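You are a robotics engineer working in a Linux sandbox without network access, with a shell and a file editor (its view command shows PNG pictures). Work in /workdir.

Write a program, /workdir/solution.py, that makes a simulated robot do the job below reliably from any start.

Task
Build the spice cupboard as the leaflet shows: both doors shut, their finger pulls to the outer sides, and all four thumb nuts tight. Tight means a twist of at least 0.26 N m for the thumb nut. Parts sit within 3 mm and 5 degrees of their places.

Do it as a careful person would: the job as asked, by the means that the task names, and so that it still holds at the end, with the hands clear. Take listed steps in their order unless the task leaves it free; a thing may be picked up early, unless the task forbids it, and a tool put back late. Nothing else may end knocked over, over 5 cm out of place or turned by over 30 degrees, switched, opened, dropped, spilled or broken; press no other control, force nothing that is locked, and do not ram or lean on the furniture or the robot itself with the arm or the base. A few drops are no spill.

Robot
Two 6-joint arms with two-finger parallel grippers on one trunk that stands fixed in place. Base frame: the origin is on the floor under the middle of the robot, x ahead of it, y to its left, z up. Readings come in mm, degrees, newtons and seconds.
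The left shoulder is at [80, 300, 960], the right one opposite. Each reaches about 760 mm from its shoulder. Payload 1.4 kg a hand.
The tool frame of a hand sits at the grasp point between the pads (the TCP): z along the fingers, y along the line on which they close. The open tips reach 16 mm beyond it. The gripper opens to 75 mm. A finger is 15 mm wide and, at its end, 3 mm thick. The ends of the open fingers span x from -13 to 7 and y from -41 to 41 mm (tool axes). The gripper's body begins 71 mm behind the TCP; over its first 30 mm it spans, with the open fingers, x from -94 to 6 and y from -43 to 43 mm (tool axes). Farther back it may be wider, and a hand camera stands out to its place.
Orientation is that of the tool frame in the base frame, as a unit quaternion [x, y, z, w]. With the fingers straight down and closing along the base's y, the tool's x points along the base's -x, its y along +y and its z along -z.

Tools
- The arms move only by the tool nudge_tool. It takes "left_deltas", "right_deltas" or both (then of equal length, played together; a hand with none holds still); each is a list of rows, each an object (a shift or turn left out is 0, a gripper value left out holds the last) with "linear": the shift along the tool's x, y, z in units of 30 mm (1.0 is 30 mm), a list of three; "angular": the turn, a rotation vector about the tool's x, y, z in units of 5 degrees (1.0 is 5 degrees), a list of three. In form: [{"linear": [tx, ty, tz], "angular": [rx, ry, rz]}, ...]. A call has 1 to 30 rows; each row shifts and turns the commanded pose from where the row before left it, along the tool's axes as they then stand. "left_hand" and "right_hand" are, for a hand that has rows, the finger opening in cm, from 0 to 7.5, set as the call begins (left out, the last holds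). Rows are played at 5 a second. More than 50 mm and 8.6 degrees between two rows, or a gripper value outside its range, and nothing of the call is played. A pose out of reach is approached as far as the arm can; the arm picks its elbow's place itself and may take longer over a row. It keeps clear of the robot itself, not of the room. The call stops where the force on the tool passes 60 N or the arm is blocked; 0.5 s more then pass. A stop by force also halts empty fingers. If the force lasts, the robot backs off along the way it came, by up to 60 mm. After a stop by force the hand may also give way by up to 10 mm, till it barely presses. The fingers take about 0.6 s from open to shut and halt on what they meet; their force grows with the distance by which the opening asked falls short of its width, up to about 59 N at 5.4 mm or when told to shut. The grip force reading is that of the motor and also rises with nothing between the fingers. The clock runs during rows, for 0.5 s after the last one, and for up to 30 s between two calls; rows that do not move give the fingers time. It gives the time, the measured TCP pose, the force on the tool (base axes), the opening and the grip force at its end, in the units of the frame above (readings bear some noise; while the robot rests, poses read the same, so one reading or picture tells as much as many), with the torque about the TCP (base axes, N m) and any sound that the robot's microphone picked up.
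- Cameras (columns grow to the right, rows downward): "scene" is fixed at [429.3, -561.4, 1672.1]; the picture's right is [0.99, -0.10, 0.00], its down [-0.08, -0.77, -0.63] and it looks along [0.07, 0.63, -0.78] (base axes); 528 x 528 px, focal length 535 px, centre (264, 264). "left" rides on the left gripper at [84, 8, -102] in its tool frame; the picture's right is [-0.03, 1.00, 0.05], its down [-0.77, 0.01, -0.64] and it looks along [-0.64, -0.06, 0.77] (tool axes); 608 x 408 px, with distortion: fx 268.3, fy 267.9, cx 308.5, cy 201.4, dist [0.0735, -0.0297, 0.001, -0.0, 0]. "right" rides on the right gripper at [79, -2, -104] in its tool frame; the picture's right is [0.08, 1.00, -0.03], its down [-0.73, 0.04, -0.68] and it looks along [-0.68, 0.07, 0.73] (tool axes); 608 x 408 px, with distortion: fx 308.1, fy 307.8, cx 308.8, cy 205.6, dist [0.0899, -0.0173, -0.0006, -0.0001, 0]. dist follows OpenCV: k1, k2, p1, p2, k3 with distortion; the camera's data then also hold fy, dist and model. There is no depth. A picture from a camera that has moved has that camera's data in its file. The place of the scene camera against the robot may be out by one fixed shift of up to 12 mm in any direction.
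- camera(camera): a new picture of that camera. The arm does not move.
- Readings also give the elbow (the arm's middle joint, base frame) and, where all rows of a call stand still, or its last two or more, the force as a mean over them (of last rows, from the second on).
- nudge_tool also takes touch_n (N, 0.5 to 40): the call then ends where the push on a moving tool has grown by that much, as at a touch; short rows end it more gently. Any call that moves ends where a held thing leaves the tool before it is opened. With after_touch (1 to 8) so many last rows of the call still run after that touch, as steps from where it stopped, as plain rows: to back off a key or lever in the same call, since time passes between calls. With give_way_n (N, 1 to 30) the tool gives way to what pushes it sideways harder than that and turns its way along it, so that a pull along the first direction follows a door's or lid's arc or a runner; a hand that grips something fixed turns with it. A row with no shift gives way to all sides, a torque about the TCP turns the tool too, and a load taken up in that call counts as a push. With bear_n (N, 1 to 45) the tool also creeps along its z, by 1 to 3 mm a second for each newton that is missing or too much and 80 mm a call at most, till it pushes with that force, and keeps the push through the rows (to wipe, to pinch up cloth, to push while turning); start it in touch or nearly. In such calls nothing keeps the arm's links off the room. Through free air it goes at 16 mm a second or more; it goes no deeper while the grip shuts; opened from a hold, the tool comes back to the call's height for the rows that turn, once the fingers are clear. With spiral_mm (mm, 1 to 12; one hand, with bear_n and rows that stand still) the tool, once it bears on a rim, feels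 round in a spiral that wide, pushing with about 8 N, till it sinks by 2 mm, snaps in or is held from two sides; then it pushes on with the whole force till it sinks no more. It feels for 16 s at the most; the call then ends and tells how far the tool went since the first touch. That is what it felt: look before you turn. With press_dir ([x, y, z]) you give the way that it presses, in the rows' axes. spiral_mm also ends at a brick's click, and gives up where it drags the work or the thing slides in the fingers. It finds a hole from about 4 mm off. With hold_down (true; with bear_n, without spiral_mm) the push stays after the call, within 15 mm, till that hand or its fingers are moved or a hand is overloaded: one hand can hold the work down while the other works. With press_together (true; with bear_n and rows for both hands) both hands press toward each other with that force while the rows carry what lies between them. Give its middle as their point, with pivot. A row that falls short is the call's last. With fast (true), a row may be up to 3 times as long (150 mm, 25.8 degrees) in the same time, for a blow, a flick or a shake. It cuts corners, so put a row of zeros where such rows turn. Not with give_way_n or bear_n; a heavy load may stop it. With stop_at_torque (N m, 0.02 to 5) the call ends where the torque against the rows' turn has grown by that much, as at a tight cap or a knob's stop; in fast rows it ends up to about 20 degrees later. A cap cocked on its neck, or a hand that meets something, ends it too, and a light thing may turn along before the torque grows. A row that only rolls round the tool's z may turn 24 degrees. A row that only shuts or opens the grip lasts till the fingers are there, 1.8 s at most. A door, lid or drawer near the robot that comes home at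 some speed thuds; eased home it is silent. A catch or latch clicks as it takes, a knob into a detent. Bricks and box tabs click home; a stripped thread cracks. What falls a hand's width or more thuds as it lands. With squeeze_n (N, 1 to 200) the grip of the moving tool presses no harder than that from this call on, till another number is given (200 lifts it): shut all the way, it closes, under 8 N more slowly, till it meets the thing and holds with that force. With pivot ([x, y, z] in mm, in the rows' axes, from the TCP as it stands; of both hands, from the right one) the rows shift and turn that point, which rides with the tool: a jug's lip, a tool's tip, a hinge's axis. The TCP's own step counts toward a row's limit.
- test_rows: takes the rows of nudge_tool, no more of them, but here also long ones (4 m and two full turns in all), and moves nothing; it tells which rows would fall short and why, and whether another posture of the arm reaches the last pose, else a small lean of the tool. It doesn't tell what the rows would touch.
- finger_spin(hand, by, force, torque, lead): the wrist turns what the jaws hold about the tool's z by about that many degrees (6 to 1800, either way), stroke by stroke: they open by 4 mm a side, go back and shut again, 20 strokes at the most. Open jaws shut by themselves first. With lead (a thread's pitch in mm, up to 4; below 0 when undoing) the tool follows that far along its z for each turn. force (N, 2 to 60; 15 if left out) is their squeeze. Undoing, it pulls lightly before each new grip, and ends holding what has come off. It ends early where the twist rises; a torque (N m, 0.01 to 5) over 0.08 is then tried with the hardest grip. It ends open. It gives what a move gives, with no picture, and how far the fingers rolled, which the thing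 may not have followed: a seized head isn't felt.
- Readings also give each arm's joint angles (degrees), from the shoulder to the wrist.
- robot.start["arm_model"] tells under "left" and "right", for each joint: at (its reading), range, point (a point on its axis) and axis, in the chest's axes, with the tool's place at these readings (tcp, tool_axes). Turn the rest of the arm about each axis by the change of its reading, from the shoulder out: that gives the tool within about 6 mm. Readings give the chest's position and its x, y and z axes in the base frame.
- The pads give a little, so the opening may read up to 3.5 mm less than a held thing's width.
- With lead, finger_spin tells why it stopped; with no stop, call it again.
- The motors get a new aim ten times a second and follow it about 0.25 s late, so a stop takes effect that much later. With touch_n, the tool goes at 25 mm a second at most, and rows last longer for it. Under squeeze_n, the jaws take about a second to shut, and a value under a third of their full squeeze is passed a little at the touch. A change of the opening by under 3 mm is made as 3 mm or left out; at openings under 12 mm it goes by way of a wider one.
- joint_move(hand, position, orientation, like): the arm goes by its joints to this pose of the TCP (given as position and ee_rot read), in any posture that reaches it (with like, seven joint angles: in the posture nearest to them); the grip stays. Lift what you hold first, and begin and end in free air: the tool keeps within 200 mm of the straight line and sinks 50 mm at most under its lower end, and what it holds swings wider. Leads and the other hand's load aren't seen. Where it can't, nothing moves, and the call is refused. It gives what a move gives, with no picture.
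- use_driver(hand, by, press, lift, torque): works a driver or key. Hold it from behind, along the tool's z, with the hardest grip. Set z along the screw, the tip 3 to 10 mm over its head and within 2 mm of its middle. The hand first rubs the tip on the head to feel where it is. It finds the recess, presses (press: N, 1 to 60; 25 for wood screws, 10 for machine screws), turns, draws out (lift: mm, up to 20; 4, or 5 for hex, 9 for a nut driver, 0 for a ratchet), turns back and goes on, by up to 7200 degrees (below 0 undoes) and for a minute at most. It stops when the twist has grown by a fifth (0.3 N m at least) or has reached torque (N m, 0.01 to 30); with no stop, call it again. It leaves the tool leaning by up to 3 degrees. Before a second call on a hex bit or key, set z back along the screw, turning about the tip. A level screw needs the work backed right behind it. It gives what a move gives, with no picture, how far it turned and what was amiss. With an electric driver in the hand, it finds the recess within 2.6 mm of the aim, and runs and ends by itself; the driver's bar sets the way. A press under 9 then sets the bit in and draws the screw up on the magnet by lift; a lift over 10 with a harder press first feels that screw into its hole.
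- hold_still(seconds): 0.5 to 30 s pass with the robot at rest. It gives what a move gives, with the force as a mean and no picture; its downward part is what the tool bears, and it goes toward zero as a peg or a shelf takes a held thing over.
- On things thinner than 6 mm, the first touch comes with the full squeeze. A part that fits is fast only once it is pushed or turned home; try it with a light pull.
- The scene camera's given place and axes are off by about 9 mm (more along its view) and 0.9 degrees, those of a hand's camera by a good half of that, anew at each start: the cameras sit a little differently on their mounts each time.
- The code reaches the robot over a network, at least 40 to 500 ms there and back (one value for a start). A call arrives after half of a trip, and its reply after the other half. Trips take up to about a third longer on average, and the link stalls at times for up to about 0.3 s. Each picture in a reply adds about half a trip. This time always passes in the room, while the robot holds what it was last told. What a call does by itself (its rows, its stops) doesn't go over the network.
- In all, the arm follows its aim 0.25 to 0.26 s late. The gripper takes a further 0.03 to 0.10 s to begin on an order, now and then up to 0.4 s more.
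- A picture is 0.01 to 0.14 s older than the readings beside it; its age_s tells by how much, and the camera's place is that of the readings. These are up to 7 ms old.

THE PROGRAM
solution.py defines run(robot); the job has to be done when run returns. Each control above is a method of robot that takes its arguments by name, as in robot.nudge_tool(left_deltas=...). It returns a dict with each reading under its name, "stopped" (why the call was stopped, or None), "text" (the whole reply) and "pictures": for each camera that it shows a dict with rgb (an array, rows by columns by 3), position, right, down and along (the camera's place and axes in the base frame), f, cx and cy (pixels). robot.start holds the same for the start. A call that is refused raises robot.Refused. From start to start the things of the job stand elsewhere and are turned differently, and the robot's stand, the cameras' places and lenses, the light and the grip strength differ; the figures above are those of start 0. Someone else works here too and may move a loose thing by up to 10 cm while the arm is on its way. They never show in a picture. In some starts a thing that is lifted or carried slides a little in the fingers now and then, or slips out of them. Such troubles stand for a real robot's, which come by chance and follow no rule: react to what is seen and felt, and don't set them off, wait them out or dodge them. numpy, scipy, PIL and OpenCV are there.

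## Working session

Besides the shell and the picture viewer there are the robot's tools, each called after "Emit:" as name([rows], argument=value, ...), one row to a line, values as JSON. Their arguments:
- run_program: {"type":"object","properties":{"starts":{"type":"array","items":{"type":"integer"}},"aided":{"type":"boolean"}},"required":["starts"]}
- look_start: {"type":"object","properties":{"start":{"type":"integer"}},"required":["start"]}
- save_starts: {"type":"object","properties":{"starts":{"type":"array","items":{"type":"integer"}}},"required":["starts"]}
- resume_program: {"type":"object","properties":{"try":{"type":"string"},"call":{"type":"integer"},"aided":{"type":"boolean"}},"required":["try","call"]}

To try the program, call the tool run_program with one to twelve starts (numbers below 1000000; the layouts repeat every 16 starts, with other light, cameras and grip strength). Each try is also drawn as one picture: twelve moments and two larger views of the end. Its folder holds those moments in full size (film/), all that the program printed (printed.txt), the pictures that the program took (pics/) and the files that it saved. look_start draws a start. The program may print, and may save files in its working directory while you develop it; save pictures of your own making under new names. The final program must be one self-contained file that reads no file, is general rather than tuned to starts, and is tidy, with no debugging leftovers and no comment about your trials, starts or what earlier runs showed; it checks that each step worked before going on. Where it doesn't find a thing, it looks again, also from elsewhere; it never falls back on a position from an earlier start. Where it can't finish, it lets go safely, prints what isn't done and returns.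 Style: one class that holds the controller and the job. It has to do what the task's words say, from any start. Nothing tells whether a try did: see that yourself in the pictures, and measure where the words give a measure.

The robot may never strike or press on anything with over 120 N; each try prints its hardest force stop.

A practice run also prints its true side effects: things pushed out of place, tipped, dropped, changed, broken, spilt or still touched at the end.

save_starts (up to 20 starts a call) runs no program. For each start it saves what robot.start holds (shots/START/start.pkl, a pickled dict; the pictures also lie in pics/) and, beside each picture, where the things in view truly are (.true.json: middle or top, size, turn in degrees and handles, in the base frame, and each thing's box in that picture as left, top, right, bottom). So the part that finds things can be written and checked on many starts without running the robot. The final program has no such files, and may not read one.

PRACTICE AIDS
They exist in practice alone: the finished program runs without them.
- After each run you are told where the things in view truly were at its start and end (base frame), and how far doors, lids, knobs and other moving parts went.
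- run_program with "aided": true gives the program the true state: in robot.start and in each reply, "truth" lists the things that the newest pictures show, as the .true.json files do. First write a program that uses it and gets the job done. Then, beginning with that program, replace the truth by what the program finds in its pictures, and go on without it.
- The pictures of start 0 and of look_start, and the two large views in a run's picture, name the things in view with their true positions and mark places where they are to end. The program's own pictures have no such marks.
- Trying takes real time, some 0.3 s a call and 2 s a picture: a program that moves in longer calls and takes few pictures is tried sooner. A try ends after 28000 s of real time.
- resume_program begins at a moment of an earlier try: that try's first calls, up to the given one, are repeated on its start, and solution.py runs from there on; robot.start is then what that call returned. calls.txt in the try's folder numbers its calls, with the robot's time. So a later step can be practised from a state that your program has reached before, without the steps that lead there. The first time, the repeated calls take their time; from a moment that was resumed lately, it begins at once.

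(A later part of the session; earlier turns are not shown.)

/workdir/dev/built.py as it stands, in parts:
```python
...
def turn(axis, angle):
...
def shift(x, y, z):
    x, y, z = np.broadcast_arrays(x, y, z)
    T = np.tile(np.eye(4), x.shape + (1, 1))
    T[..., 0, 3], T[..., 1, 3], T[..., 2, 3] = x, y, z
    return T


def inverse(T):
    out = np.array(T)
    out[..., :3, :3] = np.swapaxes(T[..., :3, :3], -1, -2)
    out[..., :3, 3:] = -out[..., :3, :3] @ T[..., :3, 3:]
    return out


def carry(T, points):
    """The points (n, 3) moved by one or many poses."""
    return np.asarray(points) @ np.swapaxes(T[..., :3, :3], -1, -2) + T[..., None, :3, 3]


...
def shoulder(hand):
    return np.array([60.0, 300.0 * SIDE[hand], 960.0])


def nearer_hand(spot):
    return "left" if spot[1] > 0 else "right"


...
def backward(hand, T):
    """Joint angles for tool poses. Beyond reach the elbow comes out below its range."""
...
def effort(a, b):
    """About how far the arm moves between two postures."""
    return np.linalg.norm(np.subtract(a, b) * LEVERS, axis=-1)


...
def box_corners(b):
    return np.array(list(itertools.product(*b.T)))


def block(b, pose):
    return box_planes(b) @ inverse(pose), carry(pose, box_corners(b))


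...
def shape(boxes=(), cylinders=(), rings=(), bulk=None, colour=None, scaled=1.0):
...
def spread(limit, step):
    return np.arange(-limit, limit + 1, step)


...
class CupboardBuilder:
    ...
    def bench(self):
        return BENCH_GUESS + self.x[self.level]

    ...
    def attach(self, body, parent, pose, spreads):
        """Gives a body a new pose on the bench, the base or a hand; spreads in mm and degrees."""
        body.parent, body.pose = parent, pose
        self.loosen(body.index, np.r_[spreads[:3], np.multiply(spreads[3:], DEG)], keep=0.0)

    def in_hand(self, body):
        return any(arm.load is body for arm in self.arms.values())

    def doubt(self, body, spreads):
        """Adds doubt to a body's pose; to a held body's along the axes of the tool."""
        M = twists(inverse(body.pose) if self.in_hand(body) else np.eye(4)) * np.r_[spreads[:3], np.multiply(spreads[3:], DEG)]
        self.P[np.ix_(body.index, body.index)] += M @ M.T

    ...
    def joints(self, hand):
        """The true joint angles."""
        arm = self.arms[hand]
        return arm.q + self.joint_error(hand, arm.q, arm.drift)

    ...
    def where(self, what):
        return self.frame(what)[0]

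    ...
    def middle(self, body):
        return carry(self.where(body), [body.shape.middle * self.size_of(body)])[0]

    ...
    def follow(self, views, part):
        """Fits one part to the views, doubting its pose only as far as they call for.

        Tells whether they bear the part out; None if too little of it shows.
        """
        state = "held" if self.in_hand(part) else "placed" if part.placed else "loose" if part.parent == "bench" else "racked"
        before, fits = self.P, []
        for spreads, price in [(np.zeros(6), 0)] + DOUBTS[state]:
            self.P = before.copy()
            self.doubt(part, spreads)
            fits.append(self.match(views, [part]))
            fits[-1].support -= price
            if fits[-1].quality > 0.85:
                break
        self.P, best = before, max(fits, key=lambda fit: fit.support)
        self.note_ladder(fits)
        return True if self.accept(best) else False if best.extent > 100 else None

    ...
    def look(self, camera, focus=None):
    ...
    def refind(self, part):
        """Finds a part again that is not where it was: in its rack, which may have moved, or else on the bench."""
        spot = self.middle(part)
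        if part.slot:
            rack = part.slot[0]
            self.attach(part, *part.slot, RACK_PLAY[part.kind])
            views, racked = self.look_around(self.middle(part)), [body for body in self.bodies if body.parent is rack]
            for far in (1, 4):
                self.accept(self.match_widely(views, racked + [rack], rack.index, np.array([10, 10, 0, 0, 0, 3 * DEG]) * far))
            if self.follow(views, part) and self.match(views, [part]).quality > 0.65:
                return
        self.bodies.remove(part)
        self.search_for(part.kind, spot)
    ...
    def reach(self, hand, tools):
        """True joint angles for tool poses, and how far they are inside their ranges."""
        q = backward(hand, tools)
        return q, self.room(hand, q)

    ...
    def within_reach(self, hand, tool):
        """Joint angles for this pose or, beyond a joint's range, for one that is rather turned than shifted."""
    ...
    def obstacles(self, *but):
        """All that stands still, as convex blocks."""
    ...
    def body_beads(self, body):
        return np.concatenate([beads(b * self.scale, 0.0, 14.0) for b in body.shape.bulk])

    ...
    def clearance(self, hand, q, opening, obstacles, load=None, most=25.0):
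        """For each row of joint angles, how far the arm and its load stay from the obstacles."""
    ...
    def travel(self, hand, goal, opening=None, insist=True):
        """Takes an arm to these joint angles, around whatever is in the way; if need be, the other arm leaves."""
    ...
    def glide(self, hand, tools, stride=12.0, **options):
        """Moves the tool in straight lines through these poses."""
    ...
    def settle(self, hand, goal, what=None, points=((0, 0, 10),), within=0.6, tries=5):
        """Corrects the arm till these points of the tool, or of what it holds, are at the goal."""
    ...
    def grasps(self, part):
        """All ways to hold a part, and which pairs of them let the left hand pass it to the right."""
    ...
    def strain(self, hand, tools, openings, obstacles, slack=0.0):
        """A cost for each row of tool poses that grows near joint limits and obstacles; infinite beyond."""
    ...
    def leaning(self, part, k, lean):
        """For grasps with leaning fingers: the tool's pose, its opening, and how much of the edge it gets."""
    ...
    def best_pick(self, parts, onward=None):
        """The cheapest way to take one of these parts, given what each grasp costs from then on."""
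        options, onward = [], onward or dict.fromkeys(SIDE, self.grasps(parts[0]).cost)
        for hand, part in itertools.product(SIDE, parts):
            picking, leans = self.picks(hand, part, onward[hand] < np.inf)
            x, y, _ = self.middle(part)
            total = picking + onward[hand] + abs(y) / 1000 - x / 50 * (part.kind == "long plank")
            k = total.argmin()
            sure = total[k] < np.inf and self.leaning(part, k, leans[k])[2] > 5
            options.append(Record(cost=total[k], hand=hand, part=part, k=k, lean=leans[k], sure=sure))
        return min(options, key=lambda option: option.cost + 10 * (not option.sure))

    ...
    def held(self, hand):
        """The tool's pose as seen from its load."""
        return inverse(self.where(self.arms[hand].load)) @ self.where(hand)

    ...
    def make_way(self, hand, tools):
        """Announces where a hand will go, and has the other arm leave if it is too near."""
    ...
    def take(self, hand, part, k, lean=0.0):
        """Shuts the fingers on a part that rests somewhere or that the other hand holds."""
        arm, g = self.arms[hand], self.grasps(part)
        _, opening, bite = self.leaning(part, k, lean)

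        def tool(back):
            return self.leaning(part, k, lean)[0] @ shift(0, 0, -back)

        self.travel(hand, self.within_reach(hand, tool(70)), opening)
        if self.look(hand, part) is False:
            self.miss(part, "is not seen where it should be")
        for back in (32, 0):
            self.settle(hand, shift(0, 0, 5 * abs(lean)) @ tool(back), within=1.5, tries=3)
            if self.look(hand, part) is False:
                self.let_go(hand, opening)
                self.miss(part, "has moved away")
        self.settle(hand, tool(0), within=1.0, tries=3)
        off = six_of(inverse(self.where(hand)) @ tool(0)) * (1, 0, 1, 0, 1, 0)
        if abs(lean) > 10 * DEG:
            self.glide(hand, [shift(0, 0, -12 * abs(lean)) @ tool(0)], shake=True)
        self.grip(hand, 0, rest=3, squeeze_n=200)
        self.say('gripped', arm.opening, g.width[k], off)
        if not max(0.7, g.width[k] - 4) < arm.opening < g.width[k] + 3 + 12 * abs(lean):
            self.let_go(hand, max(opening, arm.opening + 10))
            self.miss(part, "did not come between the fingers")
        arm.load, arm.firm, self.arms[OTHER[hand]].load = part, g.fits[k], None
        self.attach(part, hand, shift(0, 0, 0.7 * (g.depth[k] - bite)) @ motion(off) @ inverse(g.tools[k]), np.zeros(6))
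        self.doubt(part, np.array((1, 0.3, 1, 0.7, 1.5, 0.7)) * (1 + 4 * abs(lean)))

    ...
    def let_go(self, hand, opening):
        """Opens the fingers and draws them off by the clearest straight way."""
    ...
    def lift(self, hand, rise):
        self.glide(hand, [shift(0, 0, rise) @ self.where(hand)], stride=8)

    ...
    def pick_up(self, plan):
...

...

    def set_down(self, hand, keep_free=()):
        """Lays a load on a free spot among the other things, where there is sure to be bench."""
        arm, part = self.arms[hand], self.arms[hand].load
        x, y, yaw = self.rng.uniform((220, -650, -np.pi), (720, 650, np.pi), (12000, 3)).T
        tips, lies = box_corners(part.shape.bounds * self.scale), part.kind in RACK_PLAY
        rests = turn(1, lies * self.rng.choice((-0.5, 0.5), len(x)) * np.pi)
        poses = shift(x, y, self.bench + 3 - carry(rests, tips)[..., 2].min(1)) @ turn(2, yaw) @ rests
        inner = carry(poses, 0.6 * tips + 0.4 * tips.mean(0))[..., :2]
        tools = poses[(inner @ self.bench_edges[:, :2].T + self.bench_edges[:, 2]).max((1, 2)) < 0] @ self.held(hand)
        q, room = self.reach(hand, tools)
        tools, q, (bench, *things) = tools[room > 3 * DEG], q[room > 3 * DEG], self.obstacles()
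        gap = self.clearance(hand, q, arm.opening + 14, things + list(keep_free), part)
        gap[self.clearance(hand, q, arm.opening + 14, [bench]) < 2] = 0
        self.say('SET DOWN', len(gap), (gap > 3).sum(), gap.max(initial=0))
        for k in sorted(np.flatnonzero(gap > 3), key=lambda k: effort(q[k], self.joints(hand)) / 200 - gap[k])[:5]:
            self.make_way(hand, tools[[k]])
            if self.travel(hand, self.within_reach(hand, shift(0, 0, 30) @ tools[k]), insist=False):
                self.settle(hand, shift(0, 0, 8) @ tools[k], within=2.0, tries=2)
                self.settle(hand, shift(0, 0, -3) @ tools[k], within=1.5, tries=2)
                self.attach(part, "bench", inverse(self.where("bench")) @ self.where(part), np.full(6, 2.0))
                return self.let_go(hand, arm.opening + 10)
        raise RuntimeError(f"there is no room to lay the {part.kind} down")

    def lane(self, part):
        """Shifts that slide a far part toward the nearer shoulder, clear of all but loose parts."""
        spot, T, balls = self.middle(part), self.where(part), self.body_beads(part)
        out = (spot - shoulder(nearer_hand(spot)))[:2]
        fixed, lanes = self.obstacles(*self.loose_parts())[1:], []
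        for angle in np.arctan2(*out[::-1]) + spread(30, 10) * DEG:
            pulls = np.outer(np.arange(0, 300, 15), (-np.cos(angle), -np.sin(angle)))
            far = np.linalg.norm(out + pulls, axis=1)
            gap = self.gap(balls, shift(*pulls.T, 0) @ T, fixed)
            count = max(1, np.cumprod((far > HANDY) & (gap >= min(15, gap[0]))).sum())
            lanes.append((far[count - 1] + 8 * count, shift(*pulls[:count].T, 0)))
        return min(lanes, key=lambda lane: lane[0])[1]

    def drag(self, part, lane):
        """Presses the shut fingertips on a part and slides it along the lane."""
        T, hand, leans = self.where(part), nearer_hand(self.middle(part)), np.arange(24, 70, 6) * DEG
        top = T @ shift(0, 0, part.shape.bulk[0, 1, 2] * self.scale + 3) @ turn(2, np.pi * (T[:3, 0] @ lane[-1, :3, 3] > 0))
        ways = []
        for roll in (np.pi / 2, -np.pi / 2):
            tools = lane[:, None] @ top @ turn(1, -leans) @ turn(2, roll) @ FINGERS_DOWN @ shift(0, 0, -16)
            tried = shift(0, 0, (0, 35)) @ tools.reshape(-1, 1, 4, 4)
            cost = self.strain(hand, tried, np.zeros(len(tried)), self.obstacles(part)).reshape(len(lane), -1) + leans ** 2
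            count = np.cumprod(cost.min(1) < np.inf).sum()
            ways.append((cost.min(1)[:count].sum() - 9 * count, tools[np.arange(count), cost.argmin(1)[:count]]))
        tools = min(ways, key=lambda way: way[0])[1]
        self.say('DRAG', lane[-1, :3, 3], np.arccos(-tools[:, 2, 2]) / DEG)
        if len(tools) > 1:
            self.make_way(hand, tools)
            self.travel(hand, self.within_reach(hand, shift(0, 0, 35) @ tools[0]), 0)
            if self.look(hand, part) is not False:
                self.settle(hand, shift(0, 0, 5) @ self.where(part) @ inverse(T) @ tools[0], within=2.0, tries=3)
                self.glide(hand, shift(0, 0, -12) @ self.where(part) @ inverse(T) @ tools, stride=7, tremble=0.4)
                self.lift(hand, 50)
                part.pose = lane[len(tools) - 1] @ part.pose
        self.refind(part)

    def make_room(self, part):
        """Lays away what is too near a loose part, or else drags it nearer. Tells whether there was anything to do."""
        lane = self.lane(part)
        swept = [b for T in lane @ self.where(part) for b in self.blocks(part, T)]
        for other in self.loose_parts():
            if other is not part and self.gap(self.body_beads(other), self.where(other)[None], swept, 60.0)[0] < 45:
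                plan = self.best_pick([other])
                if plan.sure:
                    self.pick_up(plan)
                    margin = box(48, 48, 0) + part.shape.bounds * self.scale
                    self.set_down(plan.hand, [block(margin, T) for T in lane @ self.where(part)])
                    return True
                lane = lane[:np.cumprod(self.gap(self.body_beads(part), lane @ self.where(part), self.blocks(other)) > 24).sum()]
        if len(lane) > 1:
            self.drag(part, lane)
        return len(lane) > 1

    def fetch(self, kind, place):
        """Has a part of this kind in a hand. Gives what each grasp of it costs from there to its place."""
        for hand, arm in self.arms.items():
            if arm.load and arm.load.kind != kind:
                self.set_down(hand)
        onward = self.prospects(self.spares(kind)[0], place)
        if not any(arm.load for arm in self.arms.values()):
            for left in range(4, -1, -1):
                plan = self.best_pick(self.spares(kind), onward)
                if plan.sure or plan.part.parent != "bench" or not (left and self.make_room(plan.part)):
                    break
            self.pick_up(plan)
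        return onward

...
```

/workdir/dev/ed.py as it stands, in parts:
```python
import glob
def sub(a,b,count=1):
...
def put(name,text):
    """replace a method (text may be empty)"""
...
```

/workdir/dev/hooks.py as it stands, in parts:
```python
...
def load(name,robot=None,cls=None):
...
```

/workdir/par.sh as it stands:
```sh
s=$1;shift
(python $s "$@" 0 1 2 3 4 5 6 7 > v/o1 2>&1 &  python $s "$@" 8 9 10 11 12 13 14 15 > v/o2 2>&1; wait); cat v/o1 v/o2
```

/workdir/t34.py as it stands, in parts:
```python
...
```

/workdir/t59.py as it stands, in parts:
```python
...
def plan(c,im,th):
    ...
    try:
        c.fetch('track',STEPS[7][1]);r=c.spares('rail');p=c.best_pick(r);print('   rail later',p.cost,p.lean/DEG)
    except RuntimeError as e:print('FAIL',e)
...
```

View /workdir/v/a.png

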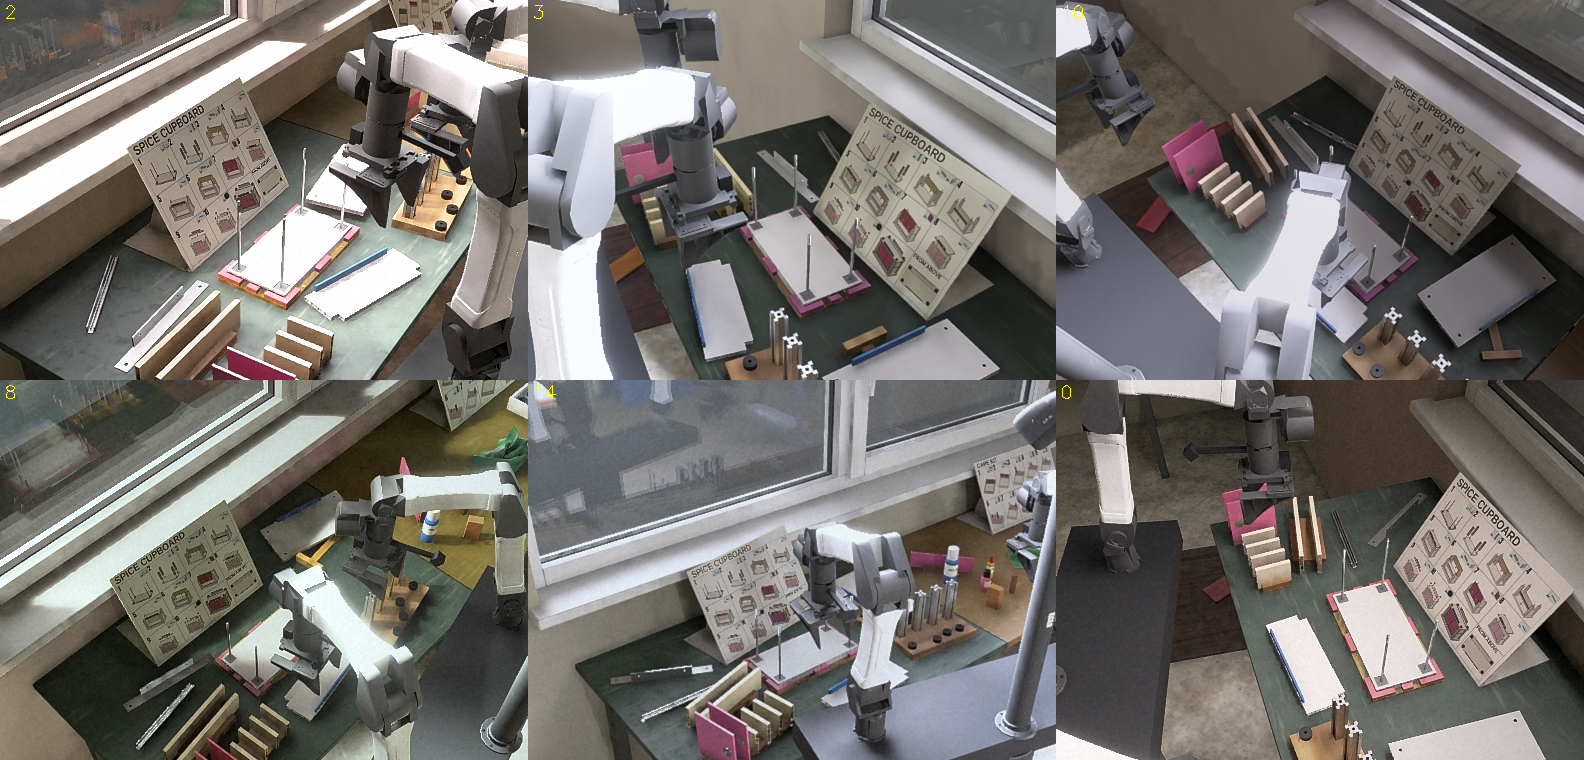

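```bash
cd /workdir && cat > e2.py <<'E'
import sys;sys.path.insert(0,'dev')
from ed import *
put('set_down','''
    def on_bench(self, part, poses):
        """In which of these poses a part lies among the other things, where there is sure to be bench."""
        tips = box_corners(part.shape.bounds * self.scale)
        inner = carry(poses, (tips + tips.mean(0)) / 2)[..., :2]
        return (inner @ self.bench_edges[:, :2].T + self.bench_edges[:, 2]).max((1, 2)) < 0

    def set_down(self, hand, onto=None, keep_free=()):
        """Lays a load on a free spot of the bench, or on a loose board."""
        arm, part = self.arms[hand], self.arms[hand].load
        spots = box((0, 20), 30, np.pi) if onto else box((220, 720), 650, np.pi)
        x, y, yaw = self.rng.uniform(*spots, (500 if onto else 15000, 3)).T
        rests = turn(1, self.rng.choice((-0.5, 0.5), len(x)) * np.pi * (part.kind in RACK_PLAY))
        low = carry(rests, box_corners(part.shape.bounds * self.scale))[..., 2].min(1)
        poses = self.where(onto or "bench") @ shift(x, y, BOARD * self.scale * bool(onto) - low) @ turn(2, yaw) @ rests
        tools = poses[self.on_bench(part, poses) & (np.abs(np.sin(yaw)) * bool(onto) < 0.2)] @ self.held(hand)
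        q, room = self.reach(hand, shift(0, 0, 3) @ tools)
        tools, q = tools[room > 3 * DEG], q[room > 3 * DEG]
        gap = self.clearance(hand, q, arm.opening + 14, self.obstacles(onto)[1:] + list(keep_free), part)
        gap[self.clearance(hand, q, arm.opening + 14, self.obstacles(), part) < 1] = 0
        self.say('SET DOWN', len(gap), (gap > 3).sum(), gap.max(initial=0))
        for k in sorted(np.flatnonzero(gap > 3), key=lambda k: effort(q[k], self.joints(hand)) / 200 - gap[k])[:5]:
            self.make_way(hand, tools[[k]])
            if self.travel(hand, self.within_reach(hand, shift(0, 0, 35) @ tools[k]), insist=False):
                self.settle(hand, shift(0, 0, 8) @ tools[k], within=2.0, tries=2)
                self.settle(hand, tools[k], within=1.5, tries=2)
                self.attach(part, onto or "bench", inverse(self.where(onto or "bench")) @ self.where(part), np.full(6, 2.0))
                return self.let_go(hand, arm.opening + 10)
        raise RuntimeError(f"there is no room to lay the {part.kind} down")
''')
put('lane','''
    def lane(self, part, ignored=()):
        """Shifts that slide a far part toward the nearer shoulder, as far as there is room."""
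        spot, T, balls = self.middle(part), self.where(part), self.body_beads(part)
        out, lanes = (spot - shoulder(nearer_hand(spot)))[:2], []
        for angle in np.arctan2(*out[::-1]) + spread(30, 10) * DEG:
            pulls = np.outer(np.arange(0, 300, 15), (-np.cos(angle), -np.sin(angle)))
            far, lane = np.linalg.norm(out + pulls, axis=1), shift(*pulls.T, 0)
            gap = self.gap(balls, lane @ T, self.obstacles(part, *ignored)[1:])
            count = max(1, np.cumprod((far > HANDY) & (gap >= min(15, gap[0])) & self.on_bench(part, lane @ T)).sum())
            lanes.append((far[count - 1] + 8 * count, lane[:count]))
        return min(lanes, key=lambda option: option[0])[1]
''')
put('drag','''
    def drag(self, part, lane):
        """Presses the shut fingertips on a part and slides it along the lane."""
        T, hand, leans = self.where(part), nearer_hand(self.middle(part)), np.arange(30, 70, 6) * DEG
        top = T @ shift(0, 0, part.shape.bulk[0, 1, 2] * self.scale + 3) @ turn(2, np.pi * (T[:3, 0] @ lane[-1, :3, 3] > 0))
        ways = []
        for askew, roll in itertools.product(spread(45, 15) * DEG, (np.pi / 2, -np.pi / 2)):
            tools = lane[:, None] @ top @ turn(2, askew) @ turn(1, -leans) @ turn(2, roll) @ FINGERS_DOWN @ shift(0, 0, -16)
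            tried = shift(0, 0, (0, 35)) @ tools.reshape(-1, 1, 4, 4)
            cost = self.strain(hand, tried, np.zeros(len(tried)), self.obstacles(part)).reshape(len(lane), -1) + leans ** 2 + askew ** 2
            count = np.cumprod(cost.min(1) < np.inf).sum()
            ways.append((cost.min(1)[:count].sum() - 9 * count, tools[np.arange(count), cost.argmin(1)[:count]]))
        tools = min(ways, key=lambda way: way[0])[1]
        self.say('DRAG', lane[-1, :3, 3], np.arccos(-tools[:, 2, 2]) / DEG)
        if len(tools) > 1:
            self.make_way(hand, tools)
            self.travel(hand, self.within_reach(hand, shift(0, 0, 35) @ tools[0]), 0)
            if self.look(hand, part) is not False:
                tools = self.where(part) @ inverse(T) @ tools
                self.settle(hand, shift(0, 0, 5) @ tools[0], within=2.0, tries=3)
                self.glide(hand, shift(0, 0, -12) @ tools, stride=7, tremble=0.4)
                self.lift(hand, 50)
                part.pose = lane[len(tools) - 1] @ part.pose
        self.refind(part)
''')
put('make_room','''
    def make_room(self, part, onward):
        """Drags a far part nearer, or first lays away what is in the way. Tells whether there was anything to do."""
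        others = [body for body in self.bodies if self.state(body) == "loose" and body is not part]
        lane, pose = self.lane(part), part.pose
        part.pose = lane[-1] @ pose
        enough, part.pose = self.best_pick([part], onward).sure, pose
        needed = [block(box(45, 25, 5) + part.shape.bounds * self.scale, T) for T in self.lane(part, others) @ self.where(part)]
        for other in sorted(others, key=lambda body: body.parent is not part) * (not enough):
            if self.gap(self.body_beads(other), self.where(other)[None], needed)[0] < 0 and (plan := self.best_pick([other])).sure:
                self.pick_up(plan)
                self.set_down(plan.hand, next((body for body in others if body.kind == "shelf" and body is not other), None), needed)
                return True
        if len(lane) > 1:
            self.drag(part, lane)
        return len(lane) > 1
''')
sub('self.make_room(plan.part))','self.make_room(plan.part, onward))')
put('loose_parts','')
sub('''self.leaning(part, k, leans[k])[2] > 5''','''self.leaning(part, k, leans[k])[2] > 5 and all(b.parent is not part for b in self.bodies)''')
sub('''        state = "held" if self.in_hand(part) else "placed" if part.placed else "loose" if part.parent == "bench" else "racked"
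''','')
sub('DOUBTS[state]','DOUBTS[self.state(part)]')
sub('''    def doubt(self, body, spreads):''','''    def state(self, part):
        return "held" if self.in_hand(part) else "placed" if part.placed else "racked" if part.parent in self.racks else "loose"

    def doubt(self, body, spreads):''')
E
python3 e2.py && sed -i "s/r=c.spares('rail');p=c.best_pick(r)/t=c.arms['left'].load;c.seat(t,STEPS[7][1]);c.arms['left'].load=None;c.fetch('shelf',STEPS[8][1]);plan(c,im,1);r=c.spares('rail');p=c.best_pick(r)/" t59.py && time python3 t59.py 2 3 10 8
```

```text
2
   DRAG [-59.1  -10.37   0.  ] [48. 42. 42. 36. 30.]
   PLAN track left 6.770252201206369 54 -12.0
   PLAN shelf left 4.098455521498535 44 -6.0
   rail later 1.0106463112850903 -12.0
3
   PLAN rail left 1.7178056615618902 45 -18.0
   SET DOWN 28 23 25.0
   DRAG [-179.23  -16.61    0.  ] [54. 48. 42. 42. 36. 30. 30. 30. 30. 30. 30. 30. 30.]
   PLAN track left 4.2146277145492865 161 -6.0
   PLAN rail left 0.23194052875968105 43 0.0
   SET DOWN 1899 51 25.0
   PLAN shelf left 0.5495115650316982 55 0.0
   rail later 0.4414081396910942 0.0
10
   PLAN rail left 2.7553788017613647 45 -24.0
   SET DOWN 10 0 0.0
FAIL there is no room to lay the rail down
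8
   DRAG [-39.09 -22.3    0.  ] [30. 30. 30. 30.]
   PLAN track left 4.474387573679871 70 -6.0
   PLAN shelf right 0.5426174173659636 120 0.0
   rail later 4.261873605168275 -29.999999999999996
real	0m26.902s
user	0m26.566s
sys	0m0.226s
```

View /workdir/v/a.png

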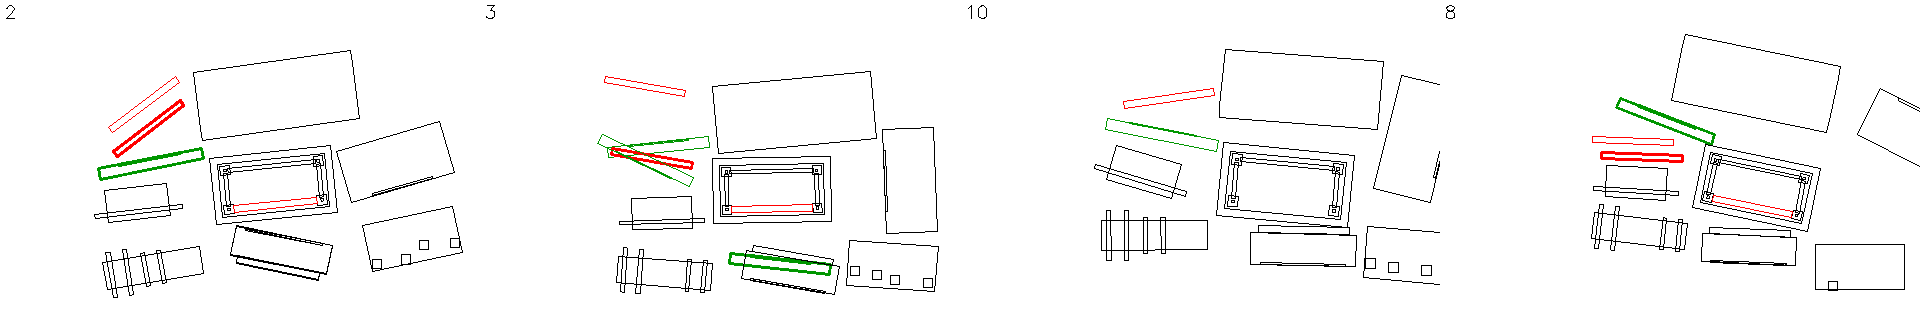

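```bash
cd /workdir && python3 - <<'E'
import sys;sys.path.insert(0,'dev')
from ed import *
sub('box((0, 20), 30, np.pi) if onto','box((-18, 30), 70, np.pi) if onto')
sub('(500 if onto else 15000, 3)','(4000 if onto else 15000, 3)')
sub(' & (np.abs(np.sin(yaw)) * bool(onto) < 0.2)]',']')
E
time python3 t59.py 10 3
```

```text
10
   PLAN rail left 2.7553788017613647 45 -24.0
   SET DOWN 930 22 17.855510711669922
   DRAG [-72.91  17.57   0.  ] [42. 42. 36. 30. 30. 30.]
   PLAN track left 14.727246229931676 111 -24.0
   PLAN rail right 0.18970192749655937 135 0.0
   SET DOWN 1446 2 13.948828125
   PLAN shelf right 0.778475809213231 107 0.0
   rail later 0.4015456948923027 0.0
3
   PLAN rail left 1.7178056615618902 45 -18.0
   SET DOWN 1895 334 25.0
   DRAG [-179.23  -16.61    0.  ] [54. 48. 42. 42. 36. 30. 30. 30. 30. 30. 30. 30. 30.]
   PLAN track left 4.2146277145492865 161 -6.0
   PLAN rail left 0.23623567679124988 43 0.0
   SET DOWN 1810 38 25.0
   PLAN shelf left 0.5495115650316982 55 0.0
   rail later 0.4565219380416912 0.0
real	0m19.169s
user	0m18.969s
sys	0m0.180s
```

```bash
cd /workdir && cat > e3.py <<'E'
import sys;sys.path.insert(0,'dev')
from ed import *
put('set_down','''
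    def resting_places(self, hand, part, held, opening, onto=None, keep_free=()):
        """Tool poses that lay a part on a free spot of the bench or of a loose board; the roomiest first."""
        spots = box((-18, 30), 70, np.pi) if onto else box((220, 720), 650, np.pi)
        x, y, yaw = self.rng.uniform(*spots, (4000 if onto else 30000, 3)).T
        rests = turn(1, self.rng.choice((-0.5, 0.5), len(x)) * np.pi * (part.kind in RACK_PLAY))
        low = carry(rests, box_corners(part.shape.bounds * self.scale))[..., 2].min(1)
        poses = self.where(onto or "bench") @ shift(x, y, BOARD * self.scale * bool(onto) + 3 - low) @ turn(2, yaw) @ rests
        poses, around = poses[self.on_bench(part, poses)], self.obstacles(part, onto)[1:] + list(keep_free)
        poses = poses[self.reach(hand, poses @ held)[1] > 3 * DEG]
        poses = poses[self.gap(self.body_beads(part), poses, self.obstacles(part)) > 1]
        q = backward(hand, poses @ held)
        gap = np.minimum(self.gap(self.body_beads(part), poses, around), self.clearance(hand, q, opening + 14, around))
        gap[self.clearance(hand, q, opening + 14, self.obstacles(part)) < 2] = 0
        self.say('SET DOWN', hand, len(gap), (gap > 4).sum(), gap.max(initial=0))
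        return poses[sorted(np.flatnonzero(gap > 4), key=lambda k: effort(q[k], UPRIGHT) / 100 - gap[k])] @ held

    def set_down(self, hand, *where):
        arm = self.arms[hand]
        for tool in self.resting_places(hand, arm.load, self.held(hand), arm.opening, *where)[:5]:
            self.make_way(hand, [tool])
            if self.travel(hand, self.within_reach(hand, shift(0, 0, 32) @ tool), insist=False):
                for height in (5, -3):
                    self.settle(hand, shift(0, 0, height) @ tool, within=1.5, tries=2)
                ground = where and where[0] or "bench"
                self.attach(arm.load, ground, inverse(self.where(ground)) @ self.where(arm.load), np.full(6, 2.0))
                return self.let_go(hand, arm.opening + 10)
        raise RuntimeError(f"there is no room to lay the {arm.load.kind} down")
'''.replace('def set_down(self, hand, *where)','def set_down(self, hand, onto=None, keep_free=())').replace('arm.opening, *where)','arm.opening, onto, keep_free)').replace('''                ground = where and where[0] or "bench"
''','').replace('arm.load, ground, inverse(self.where(ground))','arm.load, onto or "bench", inverse(self.where(onto or "bench"))'))
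put('make_room','''
    def lay_away(self, part, onto, keep_free):
        """Moves a loose part out of the way, with the hand that has more room for it. Tells whether it could."""
        g, options = self.grasps(part), [(0, None)]
        for hand in SIDE:
            plan = self.best_pick([part], {hand: g.cost, OTHER[hand]: g.cost + np.inf})
            if plan.sure:
                options.append((len(self.resting_places(hand, part, g.tools[plan.k], g.width[plan.k], onto, keep_free)), plan))
        plan = max(options, key=lambda option: option[0])[1]
        if plan:
            self.pick_up(plan)
            self.set_down(plan.hand, onto, keep_free)
        return bool(plan)

    def make_room(self, part, onward):
        """Drags a far part nearer, or first lays away what is in the way. Tells whether there was anything to do."""
        others = [body for body in self.bodies if self.state(body) == "loose" and body is not part]
        lane, pose = self.lane(part), part.pose
        part.pose = lane[-1] @ pose
        enough, part.pose = self.best_pick([part], onward).sure, pose
        needed = [block(box(45, 25, 5) + part.shape.bounds * self.scale, T) for T in self.lane(part, others) @ self.where(part)]
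        for other in sorted(others, key=lambda body: body.parent is not part) * (not enough):
            board = next((body for body in others if body.kind == "shelf" and other.kind != "shelf"), None)
            if self.gap(self.body_beads(other), self.where(other)[None], needed)[0] < 0 and self.lay_away(other, board, needed):
                return True
        if len(lane) > 1:
            self.drag(part, lane)
        return len(lane) > 1
''')
sub('np.arange(0, 300, 15)','np.arange(0, 300, 10)')
sub('gap >= min(15, gap[0])','gap >= min(10, gap[0])')
sub('far[count - 1] + 8 * count','far[count - 1] + 4 * count')
sub('''        self.attach(part, hand, shift(0, 0, 0.7 * (g.depth[k] - bite))''','''        part.slot = part.slot if part.parent in self.racks else None
        self.attach(part, hand, shift(0, 0, 0.7 * (g.depth[k] - bite))''')
sub('''        if part.slot:
            rack = part.slot[0]
''','''        if part.slot and np.linalg.norm(spot - self.middle(rack := part.slot[0])) < 250:
''')
sub('''        part.slot = part.slot if part.parent in self.racks else None
''','')
E
python3 e3.py; time python3 t59.py 10 3; sh par.sh t34.py
```

```text
10
   SET DOWN left 94 18 17.849388122558594
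   PLAN rail left 2.7553788017613647 45 -24.0
   SET DOWN left 75 17 18.147964477539062
   DRAG [-79.85   4.95   0.  ] [42. 42. 36. 36. 36. 30. 30. 30. 30.]
   PLAN track left 10.568912650028047 111 -18.0
   SET DOWN left 12 5 12.771820068359375
   SET DOWN right 46 5 13.47967529296875
   PLAN rail left 0.23065410707249728 43 0.0
   SET DOWN left 12 6 10.71270751953125
   PLAN shelf right 0.778475809213231 107 0.0
   rail later 0.23576631439378407 0.0
3
   SET DOWN left 350 324 25.0
   PLAN rail left 1.7178056615618902 45 -18.0
   SET DOWN left 350 331 25.0
   DRAG [-179.23  -16.61    0.  ] [54. 48. 48. 42. 42. 36. 36. 30. 30. 30. 30. 30. 30. 30. 30. 30. 30. 30. 30.]
   PLAN track left 4.2146277145492865 161 -6.0
   SET DOWN left 92 43 25.0
   SET DOWN right 26 0 0.0
   PLAN rail left 0.22671819089005382 44 0.0
   SET DOWN left 109 52 25.0
   PLAN shelf left 0.5495115650316982 55 0.0
   rail later 0.4446073168330379 0.0
0 39s track[2,1,-2] top[0,0,4] nuts 4 racks 4
1 38s track[-5,-1,1] top[-3,0,3] post[-3,-1,0] post[-4,-1,0] nut[-3,0,0] nut[-3,0,1] nuts 4 racks 4
2 37s track[3,1,-1] nuts 4 racks 4
3 35s track[3,-1,-1] top[0,1,3] track[3,0,-1] nuts 4 racks 4
4 33s nuts 4 racks 4
5 37s nuts 4 racks 4
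6 38s top[1,0,3] nuts 4 racks 4
7 34s nuts 1 racks 4
8 40s track[-1,1,-4] nuts 4 racks 4
9 37s nuts 4 racks 3
10 36s top[0,1,3] nuts 4 racks 4
11 37s top[0,1,4] door[-2,-1,2] nuts 4 racks 4
12 33s top[2,2,3] nuts 3 racks 4
13 37s track[5,-19,-2] nuts 4 racks 4
14 40s track[-3,0,-1] top[1,2,3] door[-3,-1,1] rail[-3,1,1] nuts 4 racks 3
15 41s top[1,-1,4] nuts 4 racks 4
real	0m20.993s
user	0m20.665s
sys	0m0.230s
```

```bash
cd /workdir && ls && wc -l src/* dev/built.py && cat dev/harness_full.py && cat dev/off.py && cat t37.py
```

```text
dev
e1.py
e2.py
e3.py
e4.py
lg.sh
nuts.py
par.sh
pics
runs
shots
sm.py
solution.py
src
src_v1
src_v2
src_v3
src_v4
st.sh
stack.py
start0
sv.py
t1.py
t10.py
t11.py
t12.py
t13.py
t14.py
t15.py
t16.py
t17.py
t18.py
t19.py
t2.py
t20.py
t21.py
t22.py
t23.py
t24.py
t25.py
t26.py
t27.py
t28.py
t29.py
t3.py
t30.py
t31.py
t32.py
t33.py
t34.py
t35.py
t36.py
t37.py
t38.py
t39.py
t4.py
t40.py
t41.py
t42.py
t43.py
t44.py
t45.py
t46.py
t47.py
t48.py
t49.py
t5.py
t50.py
t51.py
t52.py
t53.py
t54.py
t55.py
t56.py
t57.py
t58.py
t59.py
t6.py
t7.py
t8.py
t9.py
tm.py
v
   156 src/00_head.py
   218 src/05_shapes.py
    90 src/07_holds.py
   204 src/10_state.py
   250 src/20_vision.py
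   385 src/25_find.py
   218 src/30_motion.py
   154 src/40_plan.py
   484 src/50_job.py
  2159 dev/built.py
  4318 total
import sys;sys.path.insert(0,'/workdir/dev')
from hooks import *
def job(c):
    if not hasattr(c,'i'):c.survey();c.i=0;c.checkpoint('survey',24)
    while c.i<len(STEPS):
        s=c.steps[c.i];kind,place=s.kind,s.place;c.say('STEP',c.i,kind);c.carry_out(s);c.i+=1
        goal=carry(c.where(c.base)@c.sized(place),[SHAPES[kind].middle*c.scale])[0]-6*UP*(kind=='nut')
        t=sorted(c.truth(kind),key=lambda t:np.linalg.norm(t[0]-goal))[:1]
        c.say('TRUTH',kind,*[(p-goal,y,ti) for p,y,ti in t]);c.checkpoint('done',4)
        if t and kind!='nut' and np.linalg.norm(t[0][0]-goal)>15:return
    for s in c.steps[12:14]:c.say('NOTE door %.1f'%c.misfit(s.part,s.place))
    c.withdraw()
def run(robot):harness(robot,job)
import os;os.environ.setdefault('OPENBLAS_NUM_THREADS','1')
import glob,pickle,time,sys,types
import numpy as np,cv2
cv2.setNumThreads(1)
np.set_printoptions(precision=2,suppress=True,linewidth=200)
_s=''.join(open(f).read() for f in sorted(glob.glob('/workdir/src/*.py')))
if not os.path.exists('/workdir/dev/built.py') or open('/workdir/dev/built.py').read()!=_s:
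    open(f'/workdir/dev/built{os.getpid()}','w').write(_s);os.replace(f'/workdir/dev/built{os.getpid()}','/workdir/dev/built.py')
sys.path.insert(0,'/workdir/dev');sys.dont_write_bytecode=True
import built
from built import *
KIND={'short plank':'short plank','long plank':'long plank','double track':'track','notched shelf':'shelf','cabinet top':'top','sliding door':'door','corner post':'post','hanging rail':'rail','thumb nut':'nut'}
def draw(c,view,bodies=None,z=2,crop=None,gamma=1):
    im=cv2.resize(255*(view.rgb/255)**gamma,None,fx=z,fy=z,interpolation=cv2.INTER_CUBIC).clip(0,255).astype(np.uint8)
    sh=c.visible(view,bodies or c.bodies) if bodies!=[] else None
    if sh:
        e=c.outline(view,sh);off=c.measure(view,e,.8)[0]
        for p,s,o in zip(e.pixels,e.span,off):
            a,b=[tuple(int(v) for v in ((p+k*s*.45+.5)*z-.5)*16) for k in(-1,1)]
            cv2.line(im,a,b,(0,255,0) if abs(o)<.8 else (255,0,0),1,cv2.LINE_AA,4)
    if view.camera!='scene':im=np.ascontiguousarray(im[::-1,::-1])
    if crop:x,y,w=crop;im=im[int(max(0,y-w//2)*z):int((y+w//2)*z),int(max(0,x-w//2)*z):int((x+w//2)*z)]
    return im
def save(ims,name='/workdir/v/a.png',nc=2):
    h=max(i.shape[0] for i in ims);w=max(i.shape[1] for i in ims);nc=min(nc,len(ims))
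    W=np.zeros((h*((len(ims)+nc-1)//nc),w*nc,3),np.uint8)
    for k,i in enumerate(ims):W[k//nc*h:k//nc*h+i.shape[0],k%nc*w:k%nc*w+i.shape[1]]=i
    cv2.imwrite(name,W[...,::-1])
def survey(n):
    run=glob.glob(f'/workdir/runs/00[89]_start{48+n}')[0]
    return pickle.load(open(run+'/start.pkl','rb')),[pickle.load(open(f,'rb')) for f in sorted(glob.glob(f'{run}/p0*.pkl'))]
import sys;sys.path.insert(0,'dev')
from fake import *
from t24 import world
for n in map(int,sys.argv[1:]):
    c=faked(world(n));c.strays=[];c.target=.5;t=time.process_time();log=[];c.say=lambda *a:log.append(a)
    for a in c.arms.values():a.firm=False
    try:
        for i,(kind,place) in enumerate(STEPS):c.carry_out(Record(kind=kind,place=place,part=None))
    except RuntimeError as e:print('FAIL',i,kind,e)
    print(n,'cpu %.0f sim %.0f calls %d looks %d'%(time.process_time()-t,c.reply['time_s'],c.robot.n,c.looks),[str(a[1]) for a in log if a[0]=='TROUBLE'],sum(a[0]=='PASS' for a in log),[(a[1][0],a[2],round(a[3])) for a in log if a[0]=='SCREW'],flush=True)
```

```bash
cd /workdir && (timeout 550 python t37.py 0 10 > /tmp/a.txt 2>&1 & timeout 550 python t37.py 3 4 > /tmp/b.txt 2>&1; wait; cat /tmp/a.txt /tmp/b.txt); cat t54.py; cat dev/hooks.py
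```

```text
0 cpu 139 sim 2290 calls 890 looks 346 [] 14 [('l', 97.5, 40), ('r', 60.0, 70), ('l', 165.0, 10), ('r', 105.0, 60)]
FAIL 7 track no track was found
10 cpu 72 sim 717 calls 282 looks 212 ['no track was found', 'no track was found', 'no track was found', 'no track was found', 'no track was found'] 1 []
FAIL 7 track no track was found
3 cpu 71 sim 749 calls 300 looks 221 ['no track was found', 'no track was found', 'no track was found', 'no track was found', 'no track was found'] 3 []
4 cpu 130 sim 2060 calls 769 looks 322 [] 8 [('l', 105.0, 50), ('r', 105.0, 50), ('l', 135.0, 30), ('r', 157.5, 20)]
from t40 import *
c=load(glob.glob('runs/019_start80*/c00[34]*.pkl')[0])
r=[b for b in c.racks if b.kind=='post rack'][0];print(six_of(inverse(c.where('bench'))@c.where(r))/[1,1,1,DEG,DEG,DEG],c.scale,c.bench)
views=c.fixed(c.views);c.erase(views,c.bodies+c.racks)
G=c.guesses('nut',views,c.sized(shift(0,0,22)),c.area(*REGIONS['nut']),[0.],2.5)
b=c.new_body('nut',np.eye(4),np.ones(6))
for s,T in G[:6]:print(s,T[:3,3],c.overlaps(b,T))
"""dev harness: logging, checkpoints, snapshots"""
import sys;sys.path.insert(0,'/workdir/dev')
from off import *
import traceback,zlib
class Link:
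    def __init__(s,robot,n=0):s.r,s.n,s.start,s.Refused=robot,n,robot.start,robot.Refused;s.truth=None
    def __getattr__(s,name):
        def call(**k):
            s.n+=1;r=getattr(s.r,name)(**k)
            if r.get('truth'):s.truth=r['truth']
            if name!='camera':
                ex=[l for l in r['text'].split('\n') if l and not l.startswith(('left_','right_','time_s','chest','left joints','right joints','truth'))]
                if ex or r['stopped']:print('  !',s.n,r['stopped'],ex)
            return r
        return call
class Dev(CupboardBuilder):
    def say(s,*a):print('[%d %.0fs cpu%.0f]'%(s.robot.n,s.reply['time_s'],time.process_time()),*a)
    def accept(s,fit):
        g=super().accept(fit);s.__dict__.setdefault('fits',[]).append('%.2f/%d%s'%(fit.quality,fit.extent,'' if g else 'X'));return g
    def look(s,camera,focus=None):
        s.fits=[];g=super().look(camera,focus);s.say('look',camera,focus.kind if focus else '',*s.fits)
        s.dump(f's{s.robot.n:04d}.pkl',1);return g
    def note_ladder(s,fits):s.ladder=[Record(quality=f.quality,extent=f.extent,support=f.support) for f in fits];k=int(np.argmax([f.support for f in fits]));s.__dict__.setdefault('fits',[]).extend(['*'*k]*(k>0))
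    def note(s,k,a,b,T):s.say('locate',k,'%.2f/%.2f'%(a,b),T[:3,3].round())
    def report(s,hand,part,place,tag=''):
        s.say('REPORT',tag,part.kind,six_of(inverse(s.where(s.base)@s.sized(place))@s.where(part))/[1,1,1,DEG,DEG,DEG],'F',s.reply[hand+'_ft_force'],'open',s.arms[hand].opening)
    def settle(s,hand,goal,what=None,points=((0,0,10),),within=.6,tries=5):
        s.trace=[];s.aim=(goal,what or hand,points);m=super().settle(hand,goal,what,points,within,tries);s.say('settle',*s.trace,'-> %.2f'%m);s.aim=None;return m
    def glide(s,*a,**k):
        if getattr(s,'aim',None):g,w,p=s.aim;s.trace.append((carry(s.where(w),p)-carry(g,p)).mean(0).round(1))
        return super().glide(*a,**k)
    def watch(s,hand,part,points):
        def sd():T=s.offset_terms(part,points);return np.sqrt(np.diag(T@s.P@T.T))[:3]
        def at():return carry(inverse(s.where(s.base))@s.where(part),points)
        a,p=sd(),at();g=super().watch(hand,part,points);s.say('watch',a,sd(),'moved',*(at()-p)[:2]);return g
    def dump(s,name,nv):
        def slim(v):return Record(**{**vars(v),'rgb':cv2.imencode('.png',v.rgb.astype(np.uint8))[1],'distance':None,'colours':None})
        d={k:v for k,v in vars(s).items() if k!='robot'}
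        d['views']=[slim(v) for v in s.views[-nv:]];d['lenses']={k:slim(v) for k,v in s.lenses.items()} if nv>1 else {}
        d['reply']={k:v for k,v in s.reply.items() if k!='pictures'};d['n']=s.robot.n;d['truth']=s.robot.truth
        class P(pickle.Pickler):
            def persistent_id(_,o):return IDS.get(id(o))
        import io;b=io.BytesIO();P(b).dump(d);open(name,'wb').write(zlib.compress(b.getvalue(),1))
    def checkpoint(s,tag,nv=2):s.dump(f'c{s.robot.n:04d}.pkl',nv);s.say('CHECKPOINT',tag)
    def truth(s,name):
        return [(t['centre'],t.get('yaw'),t.get('tilt')) for t in s.robot.truth or [] if KIND.get(t['name'],t['name'])==name]
IDS={id(v):k for k,v in SHAPES.items()}
def load(name,robot=None,cls=None):
    import io
    class U(pickle.Unpickler):
        def persistent_load(_,k):return SHAPES[k]
    d=U(io.BytesIO(zlib.decompress(open(name,'rb').read()))).load()
    c=object.__new__(cls or Dev);vars(c).update(d);c.robot=Link(robot or Record(start=None,Refused=KeyError),d['n']);c.robot.truth=vars(c).pop('truth')
    def fat(v):
        G=v.given;w=c.prepare(v.camera,dict(rgb=cv2.imdecode(v.rgb,1),f=v.focal[0],fy=v.focal[1],cx=v.centre[0]+.5,cy=v.centre[1]+.5,dist=v.lens,position=G[:3,3],right=G[:3,0],down=G[:3,1],along=G[:3,2]));w.arms=v.arms;w.place=getattr(v,"place",None);return w
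    c.views=[fat(v) for v in c.views];c.lenses={k:fat(v) for k,v in c.lenses.items()}
    return c
def harness(robot,job,*resume):
    out=sys.stdout;sys.stdout=open('log.txt','w',buffering=1)
    if robot.start['time_s']>1:
        cs=[load(glob.glob('/workdir/runs/'+r.replace('_','_start').replace(':','*/c')+'.pkl')[0],robot) for r in resume]
        d=[abs(c.reply['time_s']-robot.start['time_s'])+sum(np.abs(np.subtract(c.reply[h+'_position'],robot.start[h+'_position'])).sum() for h in SIDE) for c in cs]
        c=cs[np.argmin(d)];del cs;print('RESUME',resume[np.argmin(d)],min(d));c.read(robot.start)
    else:c=Dev(Link(robot))
    try:job(c)
    except Exception:traceback.print_exc(file=sys.stdout);c.checkpoint('crash')
    c.say('END');sys.stdout=out
```

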